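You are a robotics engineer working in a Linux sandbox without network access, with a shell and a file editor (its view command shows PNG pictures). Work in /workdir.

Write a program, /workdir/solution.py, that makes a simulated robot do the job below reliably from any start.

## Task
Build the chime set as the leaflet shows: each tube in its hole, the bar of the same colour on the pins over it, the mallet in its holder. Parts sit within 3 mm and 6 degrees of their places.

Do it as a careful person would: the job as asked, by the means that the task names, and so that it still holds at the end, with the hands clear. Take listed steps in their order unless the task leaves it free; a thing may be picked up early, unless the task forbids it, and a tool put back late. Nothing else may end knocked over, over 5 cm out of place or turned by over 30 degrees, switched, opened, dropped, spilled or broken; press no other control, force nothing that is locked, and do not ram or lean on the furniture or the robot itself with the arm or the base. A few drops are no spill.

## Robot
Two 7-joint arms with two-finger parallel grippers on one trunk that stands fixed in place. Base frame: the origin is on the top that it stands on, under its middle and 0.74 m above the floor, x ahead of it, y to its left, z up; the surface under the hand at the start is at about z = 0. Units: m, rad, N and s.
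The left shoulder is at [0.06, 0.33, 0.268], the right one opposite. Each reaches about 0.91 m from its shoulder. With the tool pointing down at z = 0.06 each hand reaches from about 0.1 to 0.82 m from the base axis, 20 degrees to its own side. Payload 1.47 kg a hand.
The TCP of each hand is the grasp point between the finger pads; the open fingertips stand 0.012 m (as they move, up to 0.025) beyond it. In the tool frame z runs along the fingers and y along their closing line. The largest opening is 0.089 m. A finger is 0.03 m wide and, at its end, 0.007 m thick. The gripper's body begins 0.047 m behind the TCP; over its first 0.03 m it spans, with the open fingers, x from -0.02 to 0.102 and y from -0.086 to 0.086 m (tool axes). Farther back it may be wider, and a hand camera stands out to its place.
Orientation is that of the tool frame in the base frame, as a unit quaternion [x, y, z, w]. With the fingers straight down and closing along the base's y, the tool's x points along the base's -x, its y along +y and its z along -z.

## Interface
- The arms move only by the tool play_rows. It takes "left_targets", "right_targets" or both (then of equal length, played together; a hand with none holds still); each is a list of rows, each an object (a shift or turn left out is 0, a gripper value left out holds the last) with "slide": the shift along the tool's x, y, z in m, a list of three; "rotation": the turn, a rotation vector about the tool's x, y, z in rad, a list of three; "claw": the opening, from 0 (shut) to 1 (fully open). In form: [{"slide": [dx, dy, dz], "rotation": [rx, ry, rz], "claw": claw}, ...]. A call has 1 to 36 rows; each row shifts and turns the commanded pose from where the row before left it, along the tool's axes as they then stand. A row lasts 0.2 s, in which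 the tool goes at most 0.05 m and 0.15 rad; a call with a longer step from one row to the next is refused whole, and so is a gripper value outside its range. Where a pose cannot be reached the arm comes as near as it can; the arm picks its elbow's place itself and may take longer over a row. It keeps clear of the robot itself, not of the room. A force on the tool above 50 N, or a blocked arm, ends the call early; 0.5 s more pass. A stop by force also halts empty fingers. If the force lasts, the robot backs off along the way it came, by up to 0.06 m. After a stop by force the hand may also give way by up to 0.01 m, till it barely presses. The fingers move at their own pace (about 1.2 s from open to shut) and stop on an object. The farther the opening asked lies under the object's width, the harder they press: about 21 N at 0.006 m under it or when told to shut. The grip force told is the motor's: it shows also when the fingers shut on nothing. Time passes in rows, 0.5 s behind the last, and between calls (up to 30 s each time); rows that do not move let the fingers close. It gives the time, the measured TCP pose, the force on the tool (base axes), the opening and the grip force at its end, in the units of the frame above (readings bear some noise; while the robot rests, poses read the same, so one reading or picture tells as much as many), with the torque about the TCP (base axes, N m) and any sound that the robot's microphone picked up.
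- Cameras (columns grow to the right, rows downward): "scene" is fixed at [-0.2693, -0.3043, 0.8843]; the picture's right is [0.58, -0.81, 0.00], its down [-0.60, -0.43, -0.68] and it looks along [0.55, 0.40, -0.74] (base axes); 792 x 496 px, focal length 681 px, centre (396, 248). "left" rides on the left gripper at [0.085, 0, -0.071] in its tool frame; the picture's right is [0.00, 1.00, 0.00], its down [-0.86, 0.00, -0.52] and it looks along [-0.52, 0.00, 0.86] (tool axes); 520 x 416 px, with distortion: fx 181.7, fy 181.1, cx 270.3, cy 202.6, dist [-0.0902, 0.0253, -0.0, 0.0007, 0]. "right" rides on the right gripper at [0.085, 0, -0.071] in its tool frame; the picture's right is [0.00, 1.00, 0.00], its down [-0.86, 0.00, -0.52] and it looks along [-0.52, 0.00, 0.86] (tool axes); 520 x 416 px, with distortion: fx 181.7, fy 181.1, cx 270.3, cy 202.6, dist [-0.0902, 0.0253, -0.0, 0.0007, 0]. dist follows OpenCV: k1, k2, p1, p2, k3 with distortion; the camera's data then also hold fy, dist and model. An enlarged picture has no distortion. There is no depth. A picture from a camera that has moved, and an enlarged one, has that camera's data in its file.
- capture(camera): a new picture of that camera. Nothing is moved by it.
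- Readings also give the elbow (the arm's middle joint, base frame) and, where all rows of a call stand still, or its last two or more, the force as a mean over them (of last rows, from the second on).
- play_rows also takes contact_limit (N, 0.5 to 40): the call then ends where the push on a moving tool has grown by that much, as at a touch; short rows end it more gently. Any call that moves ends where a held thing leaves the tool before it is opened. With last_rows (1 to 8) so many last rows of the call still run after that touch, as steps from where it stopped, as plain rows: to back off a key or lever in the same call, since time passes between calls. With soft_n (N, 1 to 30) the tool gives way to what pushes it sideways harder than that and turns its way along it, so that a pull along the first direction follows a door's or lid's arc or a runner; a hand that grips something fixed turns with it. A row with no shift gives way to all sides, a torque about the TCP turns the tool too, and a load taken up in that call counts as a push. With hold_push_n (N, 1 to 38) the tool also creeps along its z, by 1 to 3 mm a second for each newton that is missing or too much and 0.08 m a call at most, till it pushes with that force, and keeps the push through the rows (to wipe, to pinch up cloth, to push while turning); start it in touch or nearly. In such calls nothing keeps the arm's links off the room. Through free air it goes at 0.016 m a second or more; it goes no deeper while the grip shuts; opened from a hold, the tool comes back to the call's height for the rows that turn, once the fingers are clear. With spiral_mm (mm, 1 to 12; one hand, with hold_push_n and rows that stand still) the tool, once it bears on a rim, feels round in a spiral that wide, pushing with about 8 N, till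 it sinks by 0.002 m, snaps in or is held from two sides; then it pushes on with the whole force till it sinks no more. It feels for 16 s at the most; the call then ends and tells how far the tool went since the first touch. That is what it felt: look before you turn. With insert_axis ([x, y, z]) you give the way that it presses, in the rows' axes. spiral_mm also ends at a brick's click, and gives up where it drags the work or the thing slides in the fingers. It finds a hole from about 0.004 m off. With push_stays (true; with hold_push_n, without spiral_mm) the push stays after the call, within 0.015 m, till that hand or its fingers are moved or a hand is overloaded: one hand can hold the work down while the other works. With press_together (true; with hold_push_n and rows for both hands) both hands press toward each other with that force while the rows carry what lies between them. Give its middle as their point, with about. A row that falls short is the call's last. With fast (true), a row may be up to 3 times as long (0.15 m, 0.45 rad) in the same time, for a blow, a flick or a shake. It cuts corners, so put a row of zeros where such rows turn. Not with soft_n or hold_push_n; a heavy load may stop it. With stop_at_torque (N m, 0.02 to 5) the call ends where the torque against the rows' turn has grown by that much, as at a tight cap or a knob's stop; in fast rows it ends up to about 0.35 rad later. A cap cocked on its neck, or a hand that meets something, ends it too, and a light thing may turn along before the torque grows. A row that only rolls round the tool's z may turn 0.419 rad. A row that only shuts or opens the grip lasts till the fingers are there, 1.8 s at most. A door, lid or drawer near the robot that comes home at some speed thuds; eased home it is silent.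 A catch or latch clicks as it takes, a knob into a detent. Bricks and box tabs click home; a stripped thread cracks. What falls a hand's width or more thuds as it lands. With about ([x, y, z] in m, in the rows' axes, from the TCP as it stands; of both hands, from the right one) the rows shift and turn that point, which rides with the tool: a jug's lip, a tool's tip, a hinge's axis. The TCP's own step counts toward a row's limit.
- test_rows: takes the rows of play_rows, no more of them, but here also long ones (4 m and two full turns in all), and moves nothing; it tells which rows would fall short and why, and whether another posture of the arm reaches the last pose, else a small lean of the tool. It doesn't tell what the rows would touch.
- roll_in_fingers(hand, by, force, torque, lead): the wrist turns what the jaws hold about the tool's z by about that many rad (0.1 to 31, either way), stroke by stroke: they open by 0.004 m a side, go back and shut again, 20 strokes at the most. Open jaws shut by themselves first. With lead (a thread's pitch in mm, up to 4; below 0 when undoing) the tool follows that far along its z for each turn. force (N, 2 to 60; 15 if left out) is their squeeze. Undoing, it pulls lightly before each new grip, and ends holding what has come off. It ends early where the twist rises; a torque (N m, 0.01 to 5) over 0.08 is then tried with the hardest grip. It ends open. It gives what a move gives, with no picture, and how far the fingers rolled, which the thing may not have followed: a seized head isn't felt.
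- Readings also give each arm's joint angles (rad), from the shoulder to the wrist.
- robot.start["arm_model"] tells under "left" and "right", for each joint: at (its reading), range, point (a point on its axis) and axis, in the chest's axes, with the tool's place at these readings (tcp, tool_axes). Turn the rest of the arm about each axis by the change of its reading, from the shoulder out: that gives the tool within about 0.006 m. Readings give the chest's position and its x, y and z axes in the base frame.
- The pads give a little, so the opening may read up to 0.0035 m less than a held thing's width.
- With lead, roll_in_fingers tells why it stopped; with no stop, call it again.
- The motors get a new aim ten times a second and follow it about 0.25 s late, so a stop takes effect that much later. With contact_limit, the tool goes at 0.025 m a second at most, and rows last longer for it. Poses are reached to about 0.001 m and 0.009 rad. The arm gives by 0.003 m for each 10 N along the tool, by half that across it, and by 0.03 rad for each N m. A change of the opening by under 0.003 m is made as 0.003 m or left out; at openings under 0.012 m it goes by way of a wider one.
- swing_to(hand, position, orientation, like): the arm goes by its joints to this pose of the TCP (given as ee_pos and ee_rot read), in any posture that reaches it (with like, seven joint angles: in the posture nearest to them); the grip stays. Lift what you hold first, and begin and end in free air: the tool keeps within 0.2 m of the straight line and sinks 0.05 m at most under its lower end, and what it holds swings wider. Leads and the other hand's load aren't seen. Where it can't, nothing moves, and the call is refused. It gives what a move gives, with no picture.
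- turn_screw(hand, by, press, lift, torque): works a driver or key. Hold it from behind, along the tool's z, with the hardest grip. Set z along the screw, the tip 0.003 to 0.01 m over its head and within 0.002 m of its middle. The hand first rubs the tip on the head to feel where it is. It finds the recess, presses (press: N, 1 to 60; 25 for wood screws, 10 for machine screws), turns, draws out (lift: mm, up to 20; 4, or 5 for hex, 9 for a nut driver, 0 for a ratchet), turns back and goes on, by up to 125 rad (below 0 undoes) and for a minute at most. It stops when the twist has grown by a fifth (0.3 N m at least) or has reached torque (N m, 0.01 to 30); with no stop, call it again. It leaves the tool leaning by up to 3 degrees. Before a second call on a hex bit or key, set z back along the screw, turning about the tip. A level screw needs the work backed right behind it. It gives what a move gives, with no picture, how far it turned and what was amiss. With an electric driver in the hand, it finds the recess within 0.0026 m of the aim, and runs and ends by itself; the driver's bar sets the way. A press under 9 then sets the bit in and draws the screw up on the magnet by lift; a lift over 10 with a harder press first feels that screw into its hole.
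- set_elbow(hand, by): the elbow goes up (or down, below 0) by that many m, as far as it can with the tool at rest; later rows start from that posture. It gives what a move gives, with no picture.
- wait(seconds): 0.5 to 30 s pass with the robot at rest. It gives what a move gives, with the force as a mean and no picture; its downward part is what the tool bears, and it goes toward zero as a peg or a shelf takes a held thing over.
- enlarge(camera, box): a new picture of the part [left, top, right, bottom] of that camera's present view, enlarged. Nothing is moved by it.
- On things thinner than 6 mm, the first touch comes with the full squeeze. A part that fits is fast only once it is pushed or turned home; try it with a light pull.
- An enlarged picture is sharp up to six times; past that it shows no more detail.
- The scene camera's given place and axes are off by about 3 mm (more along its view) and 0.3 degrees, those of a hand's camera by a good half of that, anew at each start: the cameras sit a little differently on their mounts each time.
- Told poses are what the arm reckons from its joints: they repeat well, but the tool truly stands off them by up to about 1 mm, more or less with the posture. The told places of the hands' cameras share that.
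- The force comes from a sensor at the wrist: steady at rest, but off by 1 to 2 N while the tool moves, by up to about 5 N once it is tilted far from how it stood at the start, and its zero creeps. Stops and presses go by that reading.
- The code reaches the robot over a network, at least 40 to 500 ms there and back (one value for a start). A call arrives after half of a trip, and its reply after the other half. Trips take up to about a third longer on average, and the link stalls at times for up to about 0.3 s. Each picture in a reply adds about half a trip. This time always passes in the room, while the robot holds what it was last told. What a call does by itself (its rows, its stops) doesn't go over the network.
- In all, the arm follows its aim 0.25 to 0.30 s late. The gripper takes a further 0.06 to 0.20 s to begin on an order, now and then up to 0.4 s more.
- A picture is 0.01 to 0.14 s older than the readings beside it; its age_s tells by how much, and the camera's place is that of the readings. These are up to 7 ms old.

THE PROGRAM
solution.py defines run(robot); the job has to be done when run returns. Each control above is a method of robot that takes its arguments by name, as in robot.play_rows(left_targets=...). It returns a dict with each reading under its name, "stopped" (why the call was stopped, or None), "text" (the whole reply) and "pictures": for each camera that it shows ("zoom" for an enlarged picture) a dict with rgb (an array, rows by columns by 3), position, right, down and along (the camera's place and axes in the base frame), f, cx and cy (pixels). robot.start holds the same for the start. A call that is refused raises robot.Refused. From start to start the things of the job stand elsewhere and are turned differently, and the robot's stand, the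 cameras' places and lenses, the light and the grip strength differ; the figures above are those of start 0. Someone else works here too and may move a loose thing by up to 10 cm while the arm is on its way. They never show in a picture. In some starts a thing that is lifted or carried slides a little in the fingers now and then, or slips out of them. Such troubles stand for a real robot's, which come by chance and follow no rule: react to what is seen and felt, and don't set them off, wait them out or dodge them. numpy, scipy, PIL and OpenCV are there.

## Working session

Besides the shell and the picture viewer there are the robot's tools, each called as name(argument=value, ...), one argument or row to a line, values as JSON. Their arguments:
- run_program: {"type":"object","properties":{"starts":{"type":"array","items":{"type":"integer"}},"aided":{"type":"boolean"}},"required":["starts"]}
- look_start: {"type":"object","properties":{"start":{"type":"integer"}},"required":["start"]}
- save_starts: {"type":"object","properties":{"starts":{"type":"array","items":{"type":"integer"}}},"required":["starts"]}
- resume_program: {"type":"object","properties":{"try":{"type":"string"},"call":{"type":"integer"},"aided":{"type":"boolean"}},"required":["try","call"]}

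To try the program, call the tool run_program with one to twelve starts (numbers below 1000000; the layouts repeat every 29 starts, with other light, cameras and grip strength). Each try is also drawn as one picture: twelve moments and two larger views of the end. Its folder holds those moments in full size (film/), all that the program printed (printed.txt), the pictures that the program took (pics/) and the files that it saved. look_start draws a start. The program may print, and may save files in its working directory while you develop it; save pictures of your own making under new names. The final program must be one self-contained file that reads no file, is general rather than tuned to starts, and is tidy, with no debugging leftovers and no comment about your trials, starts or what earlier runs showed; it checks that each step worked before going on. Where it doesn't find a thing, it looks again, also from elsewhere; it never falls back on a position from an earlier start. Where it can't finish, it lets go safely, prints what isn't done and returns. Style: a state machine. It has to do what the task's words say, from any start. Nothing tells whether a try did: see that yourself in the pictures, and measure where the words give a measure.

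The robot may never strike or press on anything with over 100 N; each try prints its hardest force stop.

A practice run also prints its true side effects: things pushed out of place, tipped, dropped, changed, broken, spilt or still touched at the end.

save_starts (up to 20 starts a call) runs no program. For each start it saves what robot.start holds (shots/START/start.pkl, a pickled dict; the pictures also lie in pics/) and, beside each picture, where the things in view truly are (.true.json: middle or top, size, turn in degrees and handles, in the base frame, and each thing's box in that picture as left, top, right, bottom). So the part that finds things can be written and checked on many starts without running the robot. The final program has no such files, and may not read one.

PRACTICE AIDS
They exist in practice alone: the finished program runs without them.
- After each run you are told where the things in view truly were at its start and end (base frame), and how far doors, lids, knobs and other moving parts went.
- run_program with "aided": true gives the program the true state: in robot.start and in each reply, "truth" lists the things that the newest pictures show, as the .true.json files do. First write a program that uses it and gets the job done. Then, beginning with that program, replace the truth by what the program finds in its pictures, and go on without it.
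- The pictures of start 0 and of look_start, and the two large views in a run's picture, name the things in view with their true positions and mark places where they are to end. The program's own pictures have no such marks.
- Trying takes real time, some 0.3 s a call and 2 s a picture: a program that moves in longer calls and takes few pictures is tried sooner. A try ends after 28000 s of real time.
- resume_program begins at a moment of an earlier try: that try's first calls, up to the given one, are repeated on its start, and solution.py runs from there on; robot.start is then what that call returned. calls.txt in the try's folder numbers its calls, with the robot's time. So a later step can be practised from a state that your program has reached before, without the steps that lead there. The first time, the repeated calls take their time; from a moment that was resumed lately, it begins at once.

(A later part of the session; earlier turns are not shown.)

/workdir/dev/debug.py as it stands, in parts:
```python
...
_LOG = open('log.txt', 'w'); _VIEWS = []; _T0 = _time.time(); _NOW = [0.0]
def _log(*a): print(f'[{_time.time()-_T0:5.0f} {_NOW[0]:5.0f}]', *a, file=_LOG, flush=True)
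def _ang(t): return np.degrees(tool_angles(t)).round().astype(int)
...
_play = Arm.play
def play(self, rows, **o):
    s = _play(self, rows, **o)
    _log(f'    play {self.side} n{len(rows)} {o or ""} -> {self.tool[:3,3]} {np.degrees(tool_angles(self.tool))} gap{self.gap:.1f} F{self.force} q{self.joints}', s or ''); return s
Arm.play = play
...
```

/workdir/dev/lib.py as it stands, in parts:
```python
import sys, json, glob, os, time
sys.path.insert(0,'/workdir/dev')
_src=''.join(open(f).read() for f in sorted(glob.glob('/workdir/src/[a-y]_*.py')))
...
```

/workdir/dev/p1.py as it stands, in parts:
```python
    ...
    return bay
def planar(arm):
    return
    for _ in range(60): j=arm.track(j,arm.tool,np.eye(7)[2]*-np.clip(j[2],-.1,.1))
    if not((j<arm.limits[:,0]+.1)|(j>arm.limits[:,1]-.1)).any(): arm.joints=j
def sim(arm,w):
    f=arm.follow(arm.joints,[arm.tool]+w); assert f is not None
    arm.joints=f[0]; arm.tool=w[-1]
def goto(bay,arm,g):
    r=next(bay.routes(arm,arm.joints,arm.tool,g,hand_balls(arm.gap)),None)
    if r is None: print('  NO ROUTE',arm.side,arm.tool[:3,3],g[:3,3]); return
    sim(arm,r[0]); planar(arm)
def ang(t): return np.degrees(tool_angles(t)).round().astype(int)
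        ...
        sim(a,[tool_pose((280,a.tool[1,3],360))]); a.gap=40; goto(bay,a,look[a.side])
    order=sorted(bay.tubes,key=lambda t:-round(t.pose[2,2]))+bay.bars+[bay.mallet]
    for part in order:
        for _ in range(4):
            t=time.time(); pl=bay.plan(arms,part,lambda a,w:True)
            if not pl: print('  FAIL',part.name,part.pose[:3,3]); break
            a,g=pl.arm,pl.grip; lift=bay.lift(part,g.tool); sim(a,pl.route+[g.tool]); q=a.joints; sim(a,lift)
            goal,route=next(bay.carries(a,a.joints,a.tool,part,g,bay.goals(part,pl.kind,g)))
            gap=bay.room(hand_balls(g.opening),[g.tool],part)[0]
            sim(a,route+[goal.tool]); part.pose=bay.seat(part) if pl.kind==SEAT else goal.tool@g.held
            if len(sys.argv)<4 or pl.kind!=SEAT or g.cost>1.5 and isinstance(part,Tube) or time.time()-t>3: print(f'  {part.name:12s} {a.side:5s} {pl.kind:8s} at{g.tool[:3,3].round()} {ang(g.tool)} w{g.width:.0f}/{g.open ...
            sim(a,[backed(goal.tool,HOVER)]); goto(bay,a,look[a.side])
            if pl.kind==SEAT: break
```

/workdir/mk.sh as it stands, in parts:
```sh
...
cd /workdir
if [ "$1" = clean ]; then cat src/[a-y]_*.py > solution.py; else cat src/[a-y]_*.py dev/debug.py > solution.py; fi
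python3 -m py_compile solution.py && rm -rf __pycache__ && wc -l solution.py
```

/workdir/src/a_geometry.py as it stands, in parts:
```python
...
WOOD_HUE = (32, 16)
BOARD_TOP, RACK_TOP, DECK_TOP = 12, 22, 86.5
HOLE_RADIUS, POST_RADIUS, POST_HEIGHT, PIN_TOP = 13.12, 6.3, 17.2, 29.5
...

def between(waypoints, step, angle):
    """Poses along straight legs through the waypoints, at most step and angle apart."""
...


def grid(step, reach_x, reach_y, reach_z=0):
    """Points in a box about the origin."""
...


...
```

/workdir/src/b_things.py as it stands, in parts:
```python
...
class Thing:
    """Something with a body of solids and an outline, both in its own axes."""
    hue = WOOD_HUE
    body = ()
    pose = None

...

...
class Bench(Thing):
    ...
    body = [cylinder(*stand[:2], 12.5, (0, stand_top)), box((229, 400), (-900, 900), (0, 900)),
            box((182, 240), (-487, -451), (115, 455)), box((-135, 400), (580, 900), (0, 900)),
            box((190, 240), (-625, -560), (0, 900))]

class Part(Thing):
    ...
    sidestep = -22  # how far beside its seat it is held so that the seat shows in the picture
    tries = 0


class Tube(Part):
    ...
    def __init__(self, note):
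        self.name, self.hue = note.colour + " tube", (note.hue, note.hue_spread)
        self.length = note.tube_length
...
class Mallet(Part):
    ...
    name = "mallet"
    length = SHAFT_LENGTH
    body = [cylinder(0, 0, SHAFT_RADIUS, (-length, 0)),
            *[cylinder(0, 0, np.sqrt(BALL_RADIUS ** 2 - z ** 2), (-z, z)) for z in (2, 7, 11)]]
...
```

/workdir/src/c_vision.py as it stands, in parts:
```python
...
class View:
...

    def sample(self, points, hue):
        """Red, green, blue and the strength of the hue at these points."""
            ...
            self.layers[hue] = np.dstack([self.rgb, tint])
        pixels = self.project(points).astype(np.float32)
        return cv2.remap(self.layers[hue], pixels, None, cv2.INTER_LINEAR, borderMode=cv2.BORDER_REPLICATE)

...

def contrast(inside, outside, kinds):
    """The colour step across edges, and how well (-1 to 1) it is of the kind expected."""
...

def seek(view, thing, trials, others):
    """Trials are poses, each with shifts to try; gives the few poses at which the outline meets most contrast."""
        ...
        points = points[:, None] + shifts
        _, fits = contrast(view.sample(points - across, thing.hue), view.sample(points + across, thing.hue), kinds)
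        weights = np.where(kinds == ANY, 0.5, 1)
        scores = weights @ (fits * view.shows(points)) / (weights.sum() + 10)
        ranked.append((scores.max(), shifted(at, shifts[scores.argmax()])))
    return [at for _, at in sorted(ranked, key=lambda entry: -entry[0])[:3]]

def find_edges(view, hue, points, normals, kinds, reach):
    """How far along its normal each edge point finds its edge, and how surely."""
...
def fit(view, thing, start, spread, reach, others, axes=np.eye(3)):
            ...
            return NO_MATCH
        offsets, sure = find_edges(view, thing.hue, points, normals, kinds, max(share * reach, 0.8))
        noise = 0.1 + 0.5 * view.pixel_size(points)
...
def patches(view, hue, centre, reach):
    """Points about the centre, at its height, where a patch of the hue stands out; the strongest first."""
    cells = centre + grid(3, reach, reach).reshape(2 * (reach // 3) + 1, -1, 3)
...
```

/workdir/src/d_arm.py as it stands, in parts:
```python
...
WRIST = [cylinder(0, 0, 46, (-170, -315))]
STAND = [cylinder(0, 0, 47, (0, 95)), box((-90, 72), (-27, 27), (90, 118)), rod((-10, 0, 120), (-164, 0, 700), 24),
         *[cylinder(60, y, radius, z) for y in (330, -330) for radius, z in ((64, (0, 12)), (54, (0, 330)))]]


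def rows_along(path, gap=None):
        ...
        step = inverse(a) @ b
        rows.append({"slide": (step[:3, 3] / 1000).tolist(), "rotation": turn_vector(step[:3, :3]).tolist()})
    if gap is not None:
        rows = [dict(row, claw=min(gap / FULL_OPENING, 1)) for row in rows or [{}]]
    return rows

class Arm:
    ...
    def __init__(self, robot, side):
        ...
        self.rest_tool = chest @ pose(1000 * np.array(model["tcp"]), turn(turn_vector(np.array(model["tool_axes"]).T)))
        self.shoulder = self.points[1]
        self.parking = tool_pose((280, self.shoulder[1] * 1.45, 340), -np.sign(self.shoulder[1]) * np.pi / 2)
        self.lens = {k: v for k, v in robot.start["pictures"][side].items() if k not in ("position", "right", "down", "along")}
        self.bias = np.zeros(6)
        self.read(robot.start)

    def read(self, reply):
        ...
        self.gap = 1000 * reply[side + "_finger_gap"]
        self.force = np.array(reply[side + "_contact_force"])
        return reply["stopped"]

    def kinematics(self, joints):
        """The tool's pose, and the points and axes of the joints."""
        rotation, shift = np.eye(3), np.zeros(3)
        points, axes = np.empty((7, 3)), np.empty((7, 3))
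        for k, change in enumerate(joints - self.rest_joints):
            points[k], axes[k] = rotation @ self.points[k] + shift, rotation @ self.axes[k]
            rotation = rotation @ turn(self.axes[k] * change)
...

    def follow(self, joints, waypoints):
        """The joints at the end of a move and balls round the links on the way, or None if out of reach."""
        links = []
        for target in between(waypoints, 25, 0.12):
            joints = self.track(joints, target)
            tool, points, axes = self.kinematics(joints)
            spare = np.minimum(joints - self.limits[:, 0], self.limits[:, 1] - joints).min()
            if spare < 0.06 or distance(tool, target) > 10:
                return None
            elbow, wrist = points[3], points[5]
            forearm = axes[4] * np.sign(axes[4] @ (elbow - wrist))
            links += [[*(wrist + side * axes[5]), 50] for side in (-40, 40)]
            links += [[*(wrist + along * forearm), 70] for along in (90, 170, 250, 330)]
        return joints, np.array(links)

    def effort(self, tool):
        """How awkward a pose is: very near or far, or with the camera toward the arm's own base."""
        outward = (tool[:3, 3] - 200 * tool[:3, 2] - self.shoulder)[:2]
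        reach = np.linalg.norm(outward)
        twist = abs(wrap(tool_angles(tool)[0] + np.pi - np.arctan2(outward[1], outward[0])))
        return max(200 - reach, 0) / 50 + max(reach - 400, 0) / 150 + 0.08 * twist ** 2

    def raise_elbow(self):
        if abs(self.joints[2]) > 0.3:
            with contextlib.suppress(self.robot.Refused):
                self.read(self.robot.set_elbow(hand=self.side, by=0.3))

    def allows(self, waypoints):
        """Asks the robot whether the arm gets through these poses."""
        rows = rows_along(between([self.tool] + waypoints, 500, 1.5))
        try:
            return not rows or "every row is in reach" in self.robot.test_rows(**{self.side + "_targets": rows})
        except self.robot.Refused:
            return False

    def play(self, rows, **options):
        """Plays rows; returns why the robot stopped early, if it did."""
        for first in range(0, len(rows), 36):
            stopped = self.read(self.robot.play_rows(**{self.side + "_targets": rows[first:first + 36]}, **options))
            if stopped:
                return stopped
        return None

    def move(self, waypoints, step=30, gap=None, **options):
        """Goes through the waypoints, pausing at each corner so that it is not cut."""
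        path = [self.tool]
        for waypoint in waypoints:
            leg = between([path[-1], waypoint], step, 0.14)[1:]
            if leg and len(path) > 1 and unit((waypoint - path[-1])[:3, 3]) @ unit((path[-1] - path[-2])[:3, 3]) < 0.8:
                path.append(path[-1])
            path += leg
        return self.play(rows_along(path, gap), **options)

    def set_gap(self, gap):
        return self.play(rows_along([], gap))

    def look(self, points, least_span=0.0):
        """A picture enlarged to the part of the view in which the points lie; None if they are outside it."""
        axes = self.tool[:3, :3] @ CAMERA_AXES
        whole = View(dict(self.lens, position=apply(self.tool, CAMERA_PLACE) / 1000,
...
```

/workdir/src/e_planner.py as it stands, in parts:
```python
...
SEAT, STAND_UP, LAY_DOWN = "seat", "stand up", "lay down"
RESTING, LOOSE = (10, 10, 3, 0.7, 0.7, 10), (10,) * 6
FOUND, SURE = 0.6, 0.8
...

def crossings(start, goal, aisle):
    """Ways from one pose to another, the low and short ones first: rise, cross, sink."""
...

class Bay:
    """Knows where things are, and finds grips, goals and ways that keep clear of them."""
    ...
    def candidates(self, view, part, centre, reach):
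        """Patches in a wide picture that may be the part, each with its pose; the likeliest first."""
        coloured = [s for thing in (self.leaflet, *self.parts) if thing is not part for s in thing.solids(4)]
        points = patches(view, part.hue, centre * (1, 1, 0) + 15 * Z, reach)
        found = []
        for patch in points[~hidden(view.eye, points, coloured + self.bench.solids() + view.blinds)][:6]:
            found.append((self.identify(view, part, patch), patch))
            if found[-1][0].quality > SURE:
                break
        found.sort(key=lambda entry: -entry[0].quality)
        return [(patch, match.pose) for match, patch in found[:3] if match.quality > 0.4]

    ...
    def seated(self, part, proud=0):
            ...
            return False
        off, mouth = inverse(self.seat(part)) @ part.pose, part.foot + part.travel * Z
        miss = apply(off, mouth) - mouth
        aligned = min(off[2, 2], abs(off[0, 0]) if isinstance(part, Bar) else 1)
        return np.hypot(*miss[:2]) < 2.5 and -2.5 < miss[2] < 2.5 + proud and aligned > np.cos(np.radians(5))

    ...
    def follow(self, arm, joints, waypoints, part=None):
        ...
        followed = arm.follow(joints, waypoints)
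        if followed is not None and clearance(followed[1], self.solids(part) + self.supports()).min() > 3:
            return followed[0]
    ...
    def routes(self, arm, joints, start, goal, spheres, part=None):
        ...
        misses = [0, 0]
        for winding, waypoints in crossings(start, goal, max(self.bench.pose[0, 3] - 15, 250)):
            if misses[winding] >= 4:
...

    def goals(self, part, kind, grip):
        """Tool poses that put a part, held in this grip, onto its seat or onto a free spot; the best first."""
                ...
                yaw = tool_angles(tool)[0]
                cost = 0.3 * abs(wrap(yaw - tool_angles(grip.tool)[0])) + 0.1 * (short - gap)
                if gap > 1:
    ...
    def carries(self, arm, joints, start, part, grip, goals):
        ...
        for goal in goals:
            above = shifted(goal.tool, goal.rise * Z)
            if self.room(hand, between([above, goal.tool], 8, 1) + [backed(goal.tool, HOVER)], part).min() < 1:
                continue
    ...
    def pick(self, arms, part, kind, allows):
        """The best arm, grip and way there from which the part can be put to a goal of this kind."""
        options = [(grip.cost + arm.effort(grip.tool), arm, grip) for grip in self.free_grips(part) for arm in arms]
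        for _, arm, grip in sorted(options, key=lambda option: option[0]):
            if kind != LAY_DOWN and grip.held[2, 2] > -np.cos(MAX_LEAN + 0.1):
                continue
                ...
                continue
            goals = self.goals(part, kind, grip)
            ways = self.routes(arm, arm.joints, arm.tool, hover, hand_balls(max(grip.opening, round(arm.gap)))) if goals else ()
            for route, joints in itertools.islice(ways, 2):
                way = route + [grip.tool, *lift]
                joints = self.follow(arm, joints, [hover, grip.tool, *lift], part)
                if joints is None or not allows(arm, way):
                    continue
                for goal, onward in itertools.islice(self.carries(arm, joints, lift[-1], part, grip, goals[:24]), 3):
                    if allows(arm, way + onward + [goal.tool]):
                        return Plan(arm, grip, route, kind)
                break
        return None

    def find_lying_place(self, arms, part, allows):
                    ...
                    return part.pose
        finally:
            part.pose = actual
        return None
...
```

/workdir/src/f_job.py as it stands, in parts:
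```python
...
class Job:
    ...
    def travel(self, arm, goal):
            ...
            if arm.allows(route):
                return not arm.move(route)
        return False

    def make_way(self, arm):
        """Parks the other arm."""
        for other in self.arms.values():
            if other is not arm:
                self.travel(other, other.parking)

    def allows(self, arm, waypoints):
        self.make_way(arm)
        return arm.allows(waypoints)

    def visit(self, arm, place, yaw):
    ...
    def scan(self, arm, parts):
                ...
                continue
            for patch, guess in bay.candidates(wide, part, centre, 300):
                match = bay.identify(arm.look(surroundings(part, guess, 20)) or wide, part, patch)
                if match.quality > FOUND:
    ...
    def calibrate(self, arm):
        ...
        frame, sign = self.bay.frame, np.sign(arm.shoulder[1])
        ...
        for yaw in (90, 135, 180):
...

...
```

View /workdir/view/m1.png

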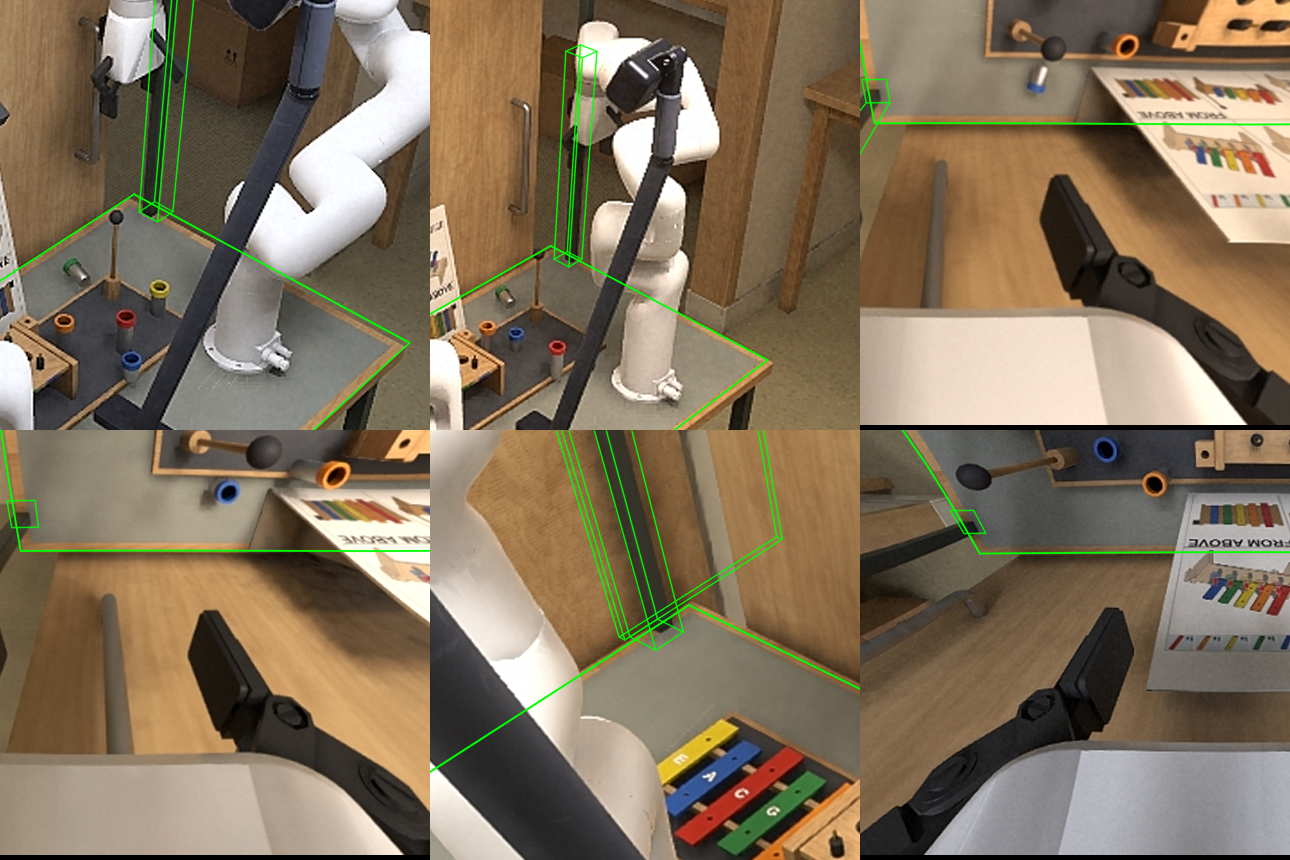

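```bash
cd /workdir && python3 - <<'E'
def edit(p,*pairs):
    s=open(p).read()
    for a,b in pairs:
        assert s.count(a)>=1,(p,a)
        s=s.replace(a,b)
    open(p,'w').write(s)
def cut(p,start,end,new):
    s=open(p).read(); a=s.index(start); b=s.index(end,a); open(p,'w').write(s[:a]+new+s[b:])
open('dev/ed.py','w').write('''def edit(p,*pairs):
    p='/workdir/'+p; s=open(p).read()
    for a,b in pairs:
        assert s.count(a)>=1,(p,a)
        s=s.replace(a,b)
    open(p,'w').write(s)
def cut(p,start,end,new):
    p='/workdir/'+p; s=open(p).read(); a=s.index(start); b=s.index(end,a) if end else len(s); open(p,'w').write(s[:a]+new+s[b:])
''')
cut('src/a_geometry.py','Note = ','BOARD_TOP,','''Note = namedtuple("Note", "colour hues tube_length bar_length pin_span hole_y")
NOTES = (
    Note("red", (-25, 14), 75, 158, 43.7, 90),
    Note("orange", (15, 37), 66, 149, 41.25, 45),
    Note("yellow", (39, 70), 58, 141, 38.9, 0),
    Note("green", (92, 175), 48, 129, 35.7, -45),
    Note("blue", (195, 255), 42, 122, 33.7, -90),
)
WOOD_HUES = (18, 42)
''')
edit('src/b_things.py',('hue = WOOD_HUE','hues = WOOD_HUES'),('self.hue =','self.hues ='),('(note.hue, note.hue_spread)','note.hues'),
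 ('''box((-135, 400), (580, 900), (0, 900)),
            box((190, 240), (-625, -560), (0, 900))]''','''box((90, 400), (595, 900), (0, 900)),
            box((135, 185), (-620, -570), (0, 900)), box((135, 185), (552, 600), (0, 900))]'''),
 ('''    body = ()
''','''    least_share = 0  # so much of the outline has to show for a full score
    body = ()
'''),
 ('''    tries = 0
''','''    play, least_share = 2.5, 0.6
    tries = 0
'''),
 ('''    length = SHAFT_LENGTH
''','''    length, play = SHAFT_LENGTH, 9
'''))
edit('src/c_vision.py',('thing.hue)','thing.hues)'),('thing.hue,','thing.hues,'),('view, hue,','view, hues,'),(', hue)',', hues)'))
cut('src/c_vision.py','    def sample(self','        pixels = self.project(points).astype','''    def sample(self, points, hues):
        """Red, green, blue and the chroma within a range of hues at these points."""
        if hues not in self.layers:
            hue, saturation, value = cv2.split(cv2.cvtColor(self.rgb, cv2.COLOR_RGB2HSV))
            outside = np.abs((hue - sum(hues) / 2 + 180) % 360 - 180) - (hues[1] - hues[0]) / 2
            self.layers[hues] = np.dstack([self.rgb, saturation * value * np.clip(0.5 - outside / 4, 0, 1)])
''')
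edit('src/c_vision.py',('self.layers[hue],','self.layers[hues],'))
cut('src/c_vision.py','def contrast(','def seek(','''def tint(samples):
    return samples[..., 3] / (samples[..., :3].max(-1) + 20)


def contrast(inside, outside, kinds):
    """The colour step across edges, and how well (-1 to 1) it is of the kind expected."""
    change = outside - inside
    step = np.sqrt((change[..., :3] ** 2).sum(-1))
    level = (inside[..., :3] + outside[..., :3]).sum(-1) / 6 + 25
    plain, lighter = np.minimum(step / level / 0.35, 1), change[..., :3].sum(-1) / level / 0.7
    tinted = np.maximum(-change[..., 3] / level / 0.2, 0.6 * plain * np.minimum(tint(inside) / 0.1, 1))
    return step, np.clip(np.choose(kinds[:, None], [plain, lighter, -lighter, tinted]), -1, 1)


''')
edit('src/c_vision.py',('''    tint = (view.sample(cells, hues)[..., 3] * view.shows(cells)) ** 2
    near, wide = cv2.GaussianBlur(tint, (0, 0), 2.5), cv2.GaussianBlur(tint, (0, 0), 4)
''','''    plan = (tint(view.sample(cells, hues)) * view.shows(cells)) ** 2
    near, wide = cv2.GaussianBlur(plan, (0, 0), 2.5), cv2.GaussianBlur(plan, (0, 0), 4)
'''),('a patch of the hue stands out','a patch of these hues stands out'),
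('''    weights = np.where(kinds == ANY, 0.5, 1)
    return Match(at, weights @ agree / (weights.sum() + 3), len(points))''','''    weights = np.where(kinds == ANY, 0.5, 1)
    least = thing.least_share * (np.vstack(thing.outline(apply(inverse(at), view.eye)))[:, 9] != ANY).sum()
    return Match(at, weights @ agree / (max(weights.sum(), least) + 3), len(points))'''))

# planner
cut('src/e_planner.py','def crossings(','class Bay','''def crossings(start, goal, turns, aisle):
    """Ways from one pose to another by one of the turns, the low and short ones first: rise, cross, sink."""
    first = tool_angles(start)
    for extra, pulled, slanted in itertools.product((0, 30, 70, 120, 180), (False, True), (False, True)):
        height = max(start[2, 3], goal[2, 3]) + extra
        if extra and height > 420 or slanted and max(lean(start), lean(goal)) < 0.1:
            continue
        ends = []
        for end in (start, goal):
            way = end[:3, 2] / end[2, 2] if slanted else Z
            ends.append(shifted(end, way * (height - end[2, 3])))
        a, b = (np.array([aisle, end[1, 3], height]) if pulled else end[:3, 3] for end in ends)
        for winding, change in enumerate(turns):
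            count = int(np.abs(change).max() // 1.2) + 1
            crossing = [tool_pose(a + (b - a) * k / count, *(first + change * k / count)) for k in range(count + 1)]
            yield winding, [ends[0], *crossing, ends[1], goal]


''')
edit('src/e_planner.py',('crossings(start, goal, max(','crossings(start, goal, arm.turns(joints, start, goal), max('),('part.hue,','part.hues,'),
 ('RESTING, LOOSE = (10, 10, 3, 0.7','RESTING, LOOSE = (10, 10, 0.3, 0.7'),
 ('clearance(followed[1], self.solids(part) + self.supports()).min() > 3','clearance(followed[1], self.solids(part) + self.supports() + MAST).min() > 6'),
 ('''        off, mouth = inverse(self.seat(part)) @ part.pose, part.foot + part.travel * Z
        miss = apply(off, mouth) - mouth
''','''        off = inverse(self.seat(part)) @ part.pose
'''),('np.hypot(*miss[:2]) < 2.5 and -2.5 < miss[2] < 2.5 + proud and aligned > np.cos(np.radians(5))','np.hypot(*off[:2, 3]) < part.play and -2.5 < off[2, 3] < 2.5 + proud and aligned > np.cos(0.1)'),
 ('''        """Patches in a wide picture that may be the part, each with its pose; the likeliest first."""''','''        """Poses in which a wide picture may show the part, the likeliest first."""'''),
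 ('''            found.append((self.identify(view, part, patch), patch))
            if found[-1][0].quality > SURE:
                break
        found.sort(key=lambda entry: -entry[0].quality)
        return [(patch, match.pose) for match, patch in found[:3] if match.quality > 0.4]''','''            found.append(self.identify(view, part, patch))
            if found[-1].quality > SURE:
                break
        return [match.pose for match in sorted(found, key=lambda match: -match.quality)[:3] if match.quality > 0.4]'''),
 ('def goals(self, part, kind, grip):','def goals(self, arm, part, kind, grip):'),('self.goals(part, kind, grip)','self.goals(arm, part, kind, grip)'),
 ('cost = 0.3 * abs(wrap(yaw - tool_angles(grip.tool)[0])) + 0.1 * (short - gap)','cost = 0.3 * abs(arm.twist(tool) - arm.twist(grip.tool)) + 0.1 * (short - gap) + arm.effort(tool)'),
 ('''        for _, arm, grip in sorted(options, key=lambda option: option[0]):
''','''        refusals = failures = 0
        for _, arm, grip in sorted(options, key=lambda option: option[0]):
            if refusals > 12 or failures > 80:
                break
'''),
 ('''            for route, joints in itertools.islice(ways, 2):
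                way = route + [grip.tool, *lift]
                joints = self.follow(arm, joints, [hover, grip.tool, *lift], part)
                if joints is None or not allows(arm, way):
                    continue
                for goal, onward in itertools.islice(self.carries(arm, joints, lift[-1], part, grip, goals[:24]), 3):
                    if allows(arm, way + onward + [goal.tool]):
                        return Plan(arm, grip, route, kind)
                break
''','''            for route, joints in itertools.islice(ways, 1):
                joints = self.follow(arm, joints, [hover, grip.tool, *lift], part)
                carries = () if joints is None else self.carries(arm, joints, lift[-1], part, grip, goals[:12])
                for goal, onward in itertools.islice(carries, 2):
                    if allows(arm, [*route, grip.tool, *lift, *onward, goal.tool]):
                        return Plan(arm, grip, route, kind)
                    refusals += 1
            failures += bool(goals)
'''),
 ('options = [(grip.cost + arm.effort(grip.tool), arm, grip) for grip in self.free_grips(part) for arm in arms]','''options = [(grip.cost + arm.effort(grip.tool) + 0.6 * arm.parked(), arm, grip)
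                   for grip in self.free_grips(part) for arm in arms]'''),
 ('''            above = shifted(goal.tool, goal.rise * Z)
''','''            above = shifted(goal.tool, goal.rise * Z)
'''))

# arm
edit('src/d_arm.py',('''STAND = [cylinder(0, 0, 47, (0, 95)), box((-90, 72), (-27, 27), (90, 118)), rod((-10, 0, 120), (-164, 0, 700), 24),
         *[cylinder(60, y, radius, z) for y in (330, -330) for radius, z in ((64, (0, 12)), (54, (0, 330)))]]
''','''MAST = [cylinder(0, 0, 47, (0, 95)), box((-90, 72), (-27, 27), (90, 118)), rod((-10, 0, 120), (-164, 0, 700), 24)]
STAND = MAST + [cylinder(60, y, radius, z) for y in (330, -330) for radius, z in ((64, (0, 12)), (54, (0, 330)))]
# Balls round the forearm: how far back from the wrist, out along the elbow's axis, out along the wrist's, radius.
FOREARM = np.array([(290, 85, 0, 48), (235, 75, 0, 48), (225, 0, 0, 48), (165, 0, 0, 44),
                    (105, 0, 20, 46), (60, 0, 68, 42), (0, 0, 68, 44), (0, 0, 0, 46)])
'''),
('''        self.shoulder = self.points[1]
        self.parking = tool_pose((280, self.shoulder[1] * 1.45, 340), -np.sign(self.shoulder[1]) * np.pi / 2)
''','''        self.shoulder, self.sign = self.points[1], 1 if side == "left" else -1
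        self.parking = tool_pose((280, self.sign * 478, 340), -self.sign * np.pi / 2)
'''),
('''        self.read(robot.start)
''','''        self.aim = None
        self.read(robot.start)
'''),
('''        self.force = np.array(reply[side + "_contact_force"])
        return reply["stopped"]
''','''        self.force = np.array(reply[side + "_contact_force"])
        # Rows start from the commanded pose, about which the measured one scatters.
        steady = self.aim is not None and not reply["stopped"] and distance(self.aim, self.tool) < 3
        self.aim = blend(self.aim, self.tool, 0.5) if steady else self.tool
        return reply["stopped"]

    def parked(self):
        return distance(self.tool, self.parking) < 5
'''))
cut('src/d_arm.py','    def follow(self','    def allows(self','''    def follow(self, joints, waypoints):
        """The joints at the end of a move and balls round the links on the way, or None if out of reach."""
        low, high = np.minimum(self.limits[:, 0] + 0.08, joints - 0.02), np.maximum(self.limits[:, 1] - 0.08, joints + 0.02)
        links = []
        for target in between(waypoints, 25, 0.12):
            joints = self.track(joints, target)
            tool, points, axes = self.kinematics(joints)
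            if (joints < low).any() or (joints > high).any() or distance(tool, target) > 10:
                return None
            elbow, wrist = points[3], points[5]
            ways = np.array([axes[4] * np.sign(axes[4] @ (elbow - wrist)), self.sign * axes[3], self.sign * axes[5]])
            links += [np.column_stack([wrist + FOREARM[:, :3] @ ways, FOREARM[:, 3]]),
                      [[*(elbow + out * ways[1]), 50] for out in (-35, 30, 85)]]
        return joints, np.vstack(links)

    def outward(self, tool):
        """From the shoulder to the wrist, seen from above."""
        return (tool[:3, 3] - 200 * tool[:3, 2] - self.shoulder)[:2]

    def twist(self, tool):
        """How far the hand is turned from the middle of its range, in which the camera faces away from the shoulder."""
        x, y = self.outward(tool)
        return wrap(tool_angles(tool)[0] + np.pi - np.arctan2(y, x))

    def turns(self, joints, start, goal):
        """The changes of yaw, pitch and roll from start to goal that do not wind the wrist up; the best first."""
        change = wrap(tool_angles(goal) - tool_angles(start))
        wound = self.sign * joints[6] + wrap(self.twist(start) - self.sign * joints[6])
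        a, b = self.outward(start), self.outward(goal)
        sweep = np.arctan2(b[1], b[0]) - np.arctan2(a[1], a[0])
        twist = self.twist(goal)
        return [np.array([end - wound + sweep, *change[1:]])
                for end in (twist, twist - 2 * np.pi * np.sign(twist)) if abs(end) < 3.5]

    def effort(self, tool):
        """How awkward a pose is: very near or far, or with the camera toward the arm's own base."""
        reach, twist = np.linalg.norm(self.outward(tool)), abs(self.twist(tool))
        return max(200 - reach, 0) / 50 + max(reach - 450, 0) / 150 + 0.08 * twist ** 2 + 1.5 * max(twist - 2.3, 0)

    def raise_elbow(self):
        """Undoes the sideways drift of the elbow."""
        if abs(self.joints[2]) > 0.6:
            with contextlib.suppress(self.robot.Refused):
                self.read(self.robot.set_elbow(hand=self.side, by=0.3))

''')
cut('src/d_arm.py','    def allows(self','    def look(self','''    def allows(self, waypoints):
        """Asks the robot whether the arm gets through these poses."""
        rows = rows_along(between([self.aim] + waypoints, 500, 1.5))
        try:
            return not rows or "every row is in reach" in self.robot.test_rows(**{self.side + "_targets": rows})
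        except self.robot.Refused:
            return False

    def play(self, path, gap=None, **options):
        """Plays a row to each pose of a path; returns why the robot stopped early, if it did."""
        for first in range(0, len(path), 36):
            stretch = [self.aim, *path[first:first + 36]]
            self.aim = stretch[-1]
            stopped = self.read(self.robot.play_rows(**{self.side + "_targets": rows_along(stretch, gap)}, **options))
            if stopped:
                return stopped
        return None

    def move(self, waypoints, step=42, gap=None, **options):
        """Goes through the waypoints, pausing at each corner so that it is not cut."""
        path = [self.aim]
        for waypoint in waypoints:
            leg = between([path[-1], waypoint], step, 0.14)[1:]
            if leg and len(path) > 1 and unit((waypoint - path[-1])[:3, 3]) @ unit((path[-1] - path[-2])[:3, 3]) < 0.8:
                path.append(path[-1])
            path += leg
        return self.play(path[1:], gap, **options)

    def set_gap(self, gap):
        return self.play([self.aim], gap)

''')
edit('src/d_arm.py',('''        rows.append({"slide": (step[:3, 3] / 1000).tolist(), "rotation": turn_vector(step[:3, :3]).tolist()})
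    if gap is not None:
        rows = [dict(row, claw=min(gap / FULL_OPENING, 1)) for row in rows or [{}]]
''','''        rows.append({"slide": (step[:3, 3] / 1000).round(6).tolist(), "rotation": turn_vector(step[:3, :3]).round(6).tolist()})
        if gap is not None:
            rows[-1]["claw"] = min(gap / FULL_OPENING, 1)
'''))
cut('src/a_geometry.py','def between(','def grid(','''def blend(a, b, share):
    """The pose that lies a share of the way from a to b."""
    spin = turn_vector(b[:3, :3] @ a[:3, :3].T)
    return pose(a[:3, 3] + share * (b - a)[:3, 3], turn(share * spin) @ a[:3, :3])


def between(waypoints, step, angle):
    """Poses along straight legs through the waypoints, at most step and angle apart."""
    path = [waypoints[0]]
    for a, b in zip(waypoints, waypoints[1:]):
        shift, spin = b[:3, 3] - a[:3, 3], turn_vector(b[:3, :3] @ a[:3, :3].T)
        count = int(np.ceil(max(np.linalg.norm(shift) / step, np.linalg.norm(spin) / angle) - 1e-3))
        path += [pose(a[:3, 3] + shift * k / count, turn(spin * k / count) @ a[:3, :3]) for k in range(1, count + 1)]
    return path


''')

# job
edit('src/f_job.py',('''for patch, guess in bay.candidates(wide, part, centre, 300):
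                match = bay.identify(arm.look(surroundings(part, guess, 20)) or wide, part, patch)''','''for guess in bay.candidates(wide, part, centre, 300):
                match = bay.identify(arm.look(surroundings(part, guess, 20)) or wide, part, apply(guess, part.mark))'''),
 ('frame, sign = self.bay.frame, np.sign(arm.shoulder[1])','frame = self.bay.frame'),('sign * yaw','arm.sign * yaw'),
 ('bay.goals(part, self.plan.kind, grip)','bay.goals(arm, part, self.plan.kind, grip)'),
 ('''        for other in self.arms.values():
            if other is not arm:
                self.travel(other, other.parking)

    def allows(self, arm, waypoints):
        self.make_way(arm)
        return arm.allows(waypoints)
''','''        return all(self.travel(other, other.parking) for other in self.arms.values() if other is not arm)

    def allows(self, arm, waypoints):
        return self.make_way(arm) and arm.allows(waypoints)
'''),
 ('''        for back in (35, 4, 0):
''','''        arm.move([backed(tool, 30)], step=15)
        for back in (3, 0):
'''),
 ('''                arm.move(route)
                return self.align if''','''                arm.move(route + [shifted(route[-1], (goal.kind == SEAT) * part.sidestep * Y)], step=35)
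                return self.align if'''),
 ('''        arm.move([shifted(goal.tool, goal.rise * Z + seating * part.sidestep * Y)], step=15)
''','''        beside = shifted(goal.tool, goal.rise * Z + seating * part.sidestep * Y)
        if distance(arm.tool, beside) > 3:
            arm.move([beside], step=15)
'''),
 ('''        arm.move([shifted(tool, rise * Z)], step=10)
        stopped = any(arm.move([shifted(tool, (mouth + height) * Z)], step=3, contact_limit=6) for height in (9, 6, 4, 2))
''','''        arm.move([shifted(tool, (mouth + 10) * Z)], step=10)
        stopped = any(arm.move([shifted(tool, (mouth + height) * Z)], step=3, contact_limit=6) for height in (5, 2))
'''),
 ('arm.play(rows_along([shifted(tool, height * Z) for height in [mouth + 2, *heights]]), contact_limit=7)','arm.play([shifted(tool, height * Z) for height in heights], contact_limit=7)'),
 ('(kind != SEAT or not self.inspect(False) or','(not isinstance(part, Bar) or not self.inspect(False) or'),
 ('''        arm.move([backed(arm.tool, 20), backed(arm.tool, HOVER)], step=12)
        arm.raise_elbow()
''','''        arm.move([backed(arm.aim, HOVER)], step=15)
        arm.raise_elbow()
'''))
edit('dev/debug.py',('''def play(self, rows, **o):
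    s = _play(self, rows, **o)''','''def play(self, rows, gap=None, **o):
    s = _play(self, rows, gap, **o)'''),('{o or ""}','{o.get("contact_limit","")}'),
('''def _log(*a): print(f'[{_time.time()-_T0:5.0f} {_NOW[0]:5.0f}]', *a, file=_LOG, flush=True)''','''class _TimeUp(BaseException): pass
def _log(*a):
    print(f'[{_time.time()-_T0:4.0f} {_NOW[0]:4.0f}]', *a, file=_LOG, flush=True)
    if _time.time() - _T0 > 1100 and a[0] != 'bias': raise _TimeUp'''),
('''    finally:
''','''    except _TimeUp:
        print('practice time cap')
    finally:
'''),('between([self.tool] + w','between([self.aim] + w'))
edit('dev/p1.py',('bay.goals(part,pl.kind,g)','bay.goals(a,part,pl.kind,g)'),('+bay.bars+','+[bay.bars[i] for i in (3,1,0,4,2)]+'))
E
python3 - <<'E'
import sys; sys.path.insert(0,'/workdir/dev')
from ed import *
cut('dev/p1.py','def planar(arm)','def sim(','''def planar(arm):
    if abs(arm.joints[2])<.6: return
    j=arm.joints
    for _ in range(60):
        t,p,ax=arm.kinematics(j); J=np.hstack([np.cross(ax,t[:3,3]-p)/1000,ax]).T; n=np.linalg.svd(J)[2][-1]
        n*=np.sign(n[:3]@np.cross(ax[:3],p[3]-p[:3])[:,2]); k=arm.track(j+.06*n,arm.tool)
        if arm.kinematics(k)[1][3,2]<=p[3,2] or (np.abs(k)[[0,2,4,6]]>3).any() or k[3]>max(3.1,j[3]) or k[1]<-2: break
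        j=k
    arm.joints=j
''')
edit('dev/p1.py',('''sim(a,[backed(goal.tool,HOVER)]); goto(bay,a,look[a.side])''','''sim(a,[backed(goal.tool,HOVER)]); planar(a)'''),
('''pl=bay.plan(arms,part,lambda a,w:True)''','''pl=bay.plan(arms,part,lambda a,w:all(o is a or o.parked() or goto(bay,o,o.parking) for o in arms))'''),
('''    sim(arm,r[0]); planar(arm)''','''    sim(arm,r[0]); return True'''),('if len(sys.argv)<4 or','if len(sys.argv)<4 or abs(a.joints[2])>1.2 or abs(q[2])>1.2 or'))
E
cat > /tmp/d.py <<'E'
import sys; sys.path.insert(0,'/workdir/dev')
from vw import *
V,S=loadrun(sys.argv[1])
for k,o in enumerate(V[:int(sys.argv[2])]):
    best={}
    for f in o['fits']:
        if f[0] not in best or f[2]>best[f[0]][2]: best[f[0]]=f
    v=mkview(o)
    for name,at,q,st,sp,others in best.values():
        if name in('frame','leaflet'): continue
        m=fit(v,THINGS[name],at,sp,3,[Solid(*s) for s in others]); print(f'{k}:{name[0]}{name.split()[-1][0]} {q:.2f}>{m.quality:.2f}',end=' | ')
E
python3 /tmp/d.py 10 75; echo; time python3 dev/p1.py 0 2
```

```text
5:rb 0.95>0.97 | 5:ob 0.85>0.64 | 5:yb 0.96>0.96 | 5:gb 0.66>0.96 | 5:bb 0.96>0.96 | 6:rb 0.80>0.97 | 7:ob 0.86>0.65 | 8:yb 0.82>0.85 | 9:gb 0.50>0.96 | 10:gb 0.46>0.85 | 12:bb 0.95>0.96 | 13:gb 0.86>0.88 | 14:gb 0.65>0.84 | 18:rt 0.85>0.84 | 18:ot 0.92>0.96 | 18:yt 0.80>0.80 | 18:gt 0.61>0.40 | 18:bt 0.87>0.87 | 19:mm 0.91>0.92 | 20:rt 0.88>0.87 | 21:ot 0.93>0.96 | 22:yt 0.93>0.92 | 23:gt 0.64>0.42 | 24:bt 0.78>0.78 | 25:ot 0.95>0.95 | 26:ot 0.84>0.97 | 27:ot 0.65>0.92 | 28:ot 0.50>0.85 | 29:ot 0.87>0.85 | 30:ot 0.67>0.63 | 31:gt 0.88>0.83 | 32:gt 0.80>0.75 | 33:gt 0.76>0.65 | 34:gt 0.72>0.70 | 35:rt 0.92>0.92 | 36:rt 0.87>0.86 | 37:rt 0.87>0.87 | 38:rt 0.90>0.88 | 39:yt 0.89>0.85 | 40:yt 0.82>0.81 | 41:yt 0.83>0.89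 | 42:yt 0.89>0.89 | 43:ot 0.34>0.40 | 44:ot 0.70>0.73 | 45:ot 0.67>0.53 | 46:bt 0.84>0.84 | 47:bt 0.64>0.66 | 48:bt 0.79>0.79 | 49:bt 0.68>0.68 | 50:bt 0.82>0.82 | 51:bt 0.65>0.65 | 52:bt 0.65>0.63 | 53:bt 0.78>0.78 | 54:bt 0.88>0.87 | 55:ot 0.71>0.72 | 56:ot 0.65>0.55 | 59:ot 0.73>0.75 | 60:ot 0.66>0.56 | 63:ot 0.70>0.71 | 64:ot 0.68>0.55 | 65:gb 0.77>0.95 | 66:gb 0.69>0.95 | 67:gb 0.50>0.32 | 70:gb 0.79>0.34 | 72:gb 0.50>0.44 | 73:gb 0.75>0.74 | 74:gb 0.72>0.72 | 
start 0
  red tube     right seat     at[208. -71.  98.] [-120    0    0] w30/42 gap10.0 c0.0 -> [285. 279. 114.] [180   0   0] h219 q[ 0.8 -0.4  0.3  2.8  0.2  0.7 -0.1] 0.5s
  orange tube  right seat     at[352. -27.  89.] [-120    0    0] w30/42 gap10.0 c0.0 -> [285. 234. 116.] [180   0   0] h210 q[ 0.3  0.1  0.5  2.4 -0.1  0.7 -0.2] 0.4s
  yellow tube  right seat     at[ 279. -126.   81.] [-165    0    0] w30/42 gap10.0 c0.0 -> [285. 189. 116.] [-180    0    0] h202 q[ 0.4 -0.3  0.4  2.8  0.2  0.6  0.3] 4.9s
  green tube   right seat     at[168. -13.  59.] [-105    0    0] w30/42 gap10.0 c0.0 -> [285. 144. 116.] [180   0   0] h192 q[ 1.2 -0.1  0.1  2.7  0.   0.5 -0.1] 0.4s
  blue tube    right lay down at[ 430. -122.   33.] [168  20   0] w30/42 gap6.2 c1.1 -> [215. -88.  45.] [90 20  0] h189 q[ 0.8  0.2 -0.3  2.6 -0.9  0.2  1.6] 2.8s
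  blue tube    left  stand up at[215. -95.  44.] [ 90 -25   0] w30/42 gap10.0 c0.9 -> [269. -76.  54.] [180  60   0] h80 q[ 0.5  0.8  0.9  1.8 -0.7  1.4  0.2] 1.9s
  blue tube    left  seat     at[285. -76.  65.] [105   0   0] w30/42 gap10.0 c0.0 -> [285.  99. 116.] [180   0   0] h156 q[ 1.5  0.3 -0.4  2.3  0.2  0.6 -0.4] 0.4s
  green bar    left  seat     at[285. 413.  45.] [180   0   0] w26/38 gap2.7 c1.3 -> [285. 144. 127.] [180   0   0] h155 q[ 0.6 -0.9 -1.3  3.  -1.2  1.   0.4] 0.3s
  FAIL orange bar [285. 369.  27.]
  red bar      left  seat     at[285. 457.  45.] [180   0   0] w26/38 gap2.7 c1.3 -> [285. 279. 127.] [180   0   0] h155 q[ 0.6 -1.1 -1.4  2.9 -1.3  1.2  0.4] 0.2s
  blue bar     left  seat     at[285. 501.  45.] [180   0   0] w26/38 gap2.7 c1.3 -> [285.  99. 127.] [180   0   0] h155 q[-0.  -0.3 -0.7  2.9 -0.4  0.5 -0.4] 0.2s
  yellow bar   left  seat     at[285. 545.  45.] [180   0   0] w26/38 gap10.0 c0.0 -> [285. 189. 127.] [180   0   0] h155 q[ 0.1 -0.2 -1.   2.8 -0.4  0.5 -0.5] 0.2s
  mallet       right seat     at[ 340. -170.  186.] [-150    0    0] w24/36 gap10.0 c0.0 -> [335.  40. 231.] [180   0   0] h281 q[ 1.7 -1.  -1.   2.5 -0.8  1.4  0.7] 0.3s
start 2
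  red tube     left  seat     at[ 149. -100.   98.] [105   0   0] w30/42 gap10.0 c0.0 -> [235. 229. 114.] [180   0   0] h219 q[-0.4 -0.5  1.7  2.3  0.7  0.9 -0.5] 0.5s
  orange tube  left  seat     at[285. -70.  89.] [120   0   0] w30/42 gap10.0 c0.0 -> [235. 184. 116.] [180   0   0] h250 q[-1.  -0.4  2.   2.2  0.5  0.8 -0.4] 0.4s
  yellow tube  left  seat     at[ 120. -230.   69.] [105   0   0] w30/42 gap10.0 c0.0 -> [235. 139. 116.] [180   0   0] h202 q[ 1.2  0.5  0.3  1.8 -0.2  0.8  0.3] 0.5s
  green tube   left  seat     at[238. -55.  71.] [105   0   0] w30/42 gap9.8 c0.0 -> [235.  94. 116.] [180   0   0] h187 q[ 1.1  0.1  0.   2.4 -0.   0.6 -0.2] 0.3s
  blue tube    left  lay down at[100. -32.  32.] [173  -5   0] w25/37 gap9.2 c1.0 -> [ 165. -113.   44.] [-90  -5   0] h70 q[1.1 0.1 0.4 2.6 0.1 0.5 1.2] 1.0s
  blue tube    left  stand up at[ 165. -145.   44.] [ 90 -25   0] w30/42 gap10.0 c0.9 -> [ 219. -126.   54.] [180  60   0] h80 q[ 1.1  0.7  0.3  1.7 -0.3  1.3 -0. ] 0.9s
  blue tube    left  seat     at[ 235. -126.   65.] [105   0   0] w30/42 gap10.0 c0.0 -> [235.  49. 116.] [-180    0    0] h156 q[ 1.3  0.3 -0.1  2.2  0.   0.7 -0.1] 0.3s
  green bar    left  seat     at[235. 363.  45.] [180   0   0] w26/38 gap2.7 c1.3 -> [235.  94. 127.] [180   0   0] h155 q[ 0.4 -1.1 -1.1  3.2 -1.1  1.1  0.4] 0.2s
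  FAIL orange bar [235. 319.  27.]
  red bar      left  seat     at[235. 407.  45.] [180   0   0] w26/38 gap2.7 c1.3 -> [235. 229. 127.] [180   0   0] h155 q[ 0.4 -1.3 -1.3  3.1 -1.3  1.3  0.4] 0.2s
  blue bar     left  seat     at[235. 451.  45.] [180   0   0] w26/38 gap2.7 c1.3 -> [235.  49. 127.] [180   0   0] h155 q[ 0.4 -1.5 -1.4  3.  -1.4  1.5  0.3] 0.2s
  yellow bar   left  seat     at[235. 495.  45.] [180   0   0] w26/38 gap10.0 c0.0 -> [235. 139. 127.] [180   0   0] h155 q[ 0.4 -1.8 -1.5  2.9 -1.5  1.8  0.2] 0.2s
  mallet       right seat     at[ 290. -220.  186.] [-150    0    0] w24/36 gap10.0 c0.0 -> [285. -10. 231.] [180   0   0] h281 q[-0.1 -0.8  0.5  2.8  0.4  1.2 -0.4] 0.2s
real	0m18.926s
user	0m18.551s
sys	0m0.321s
```

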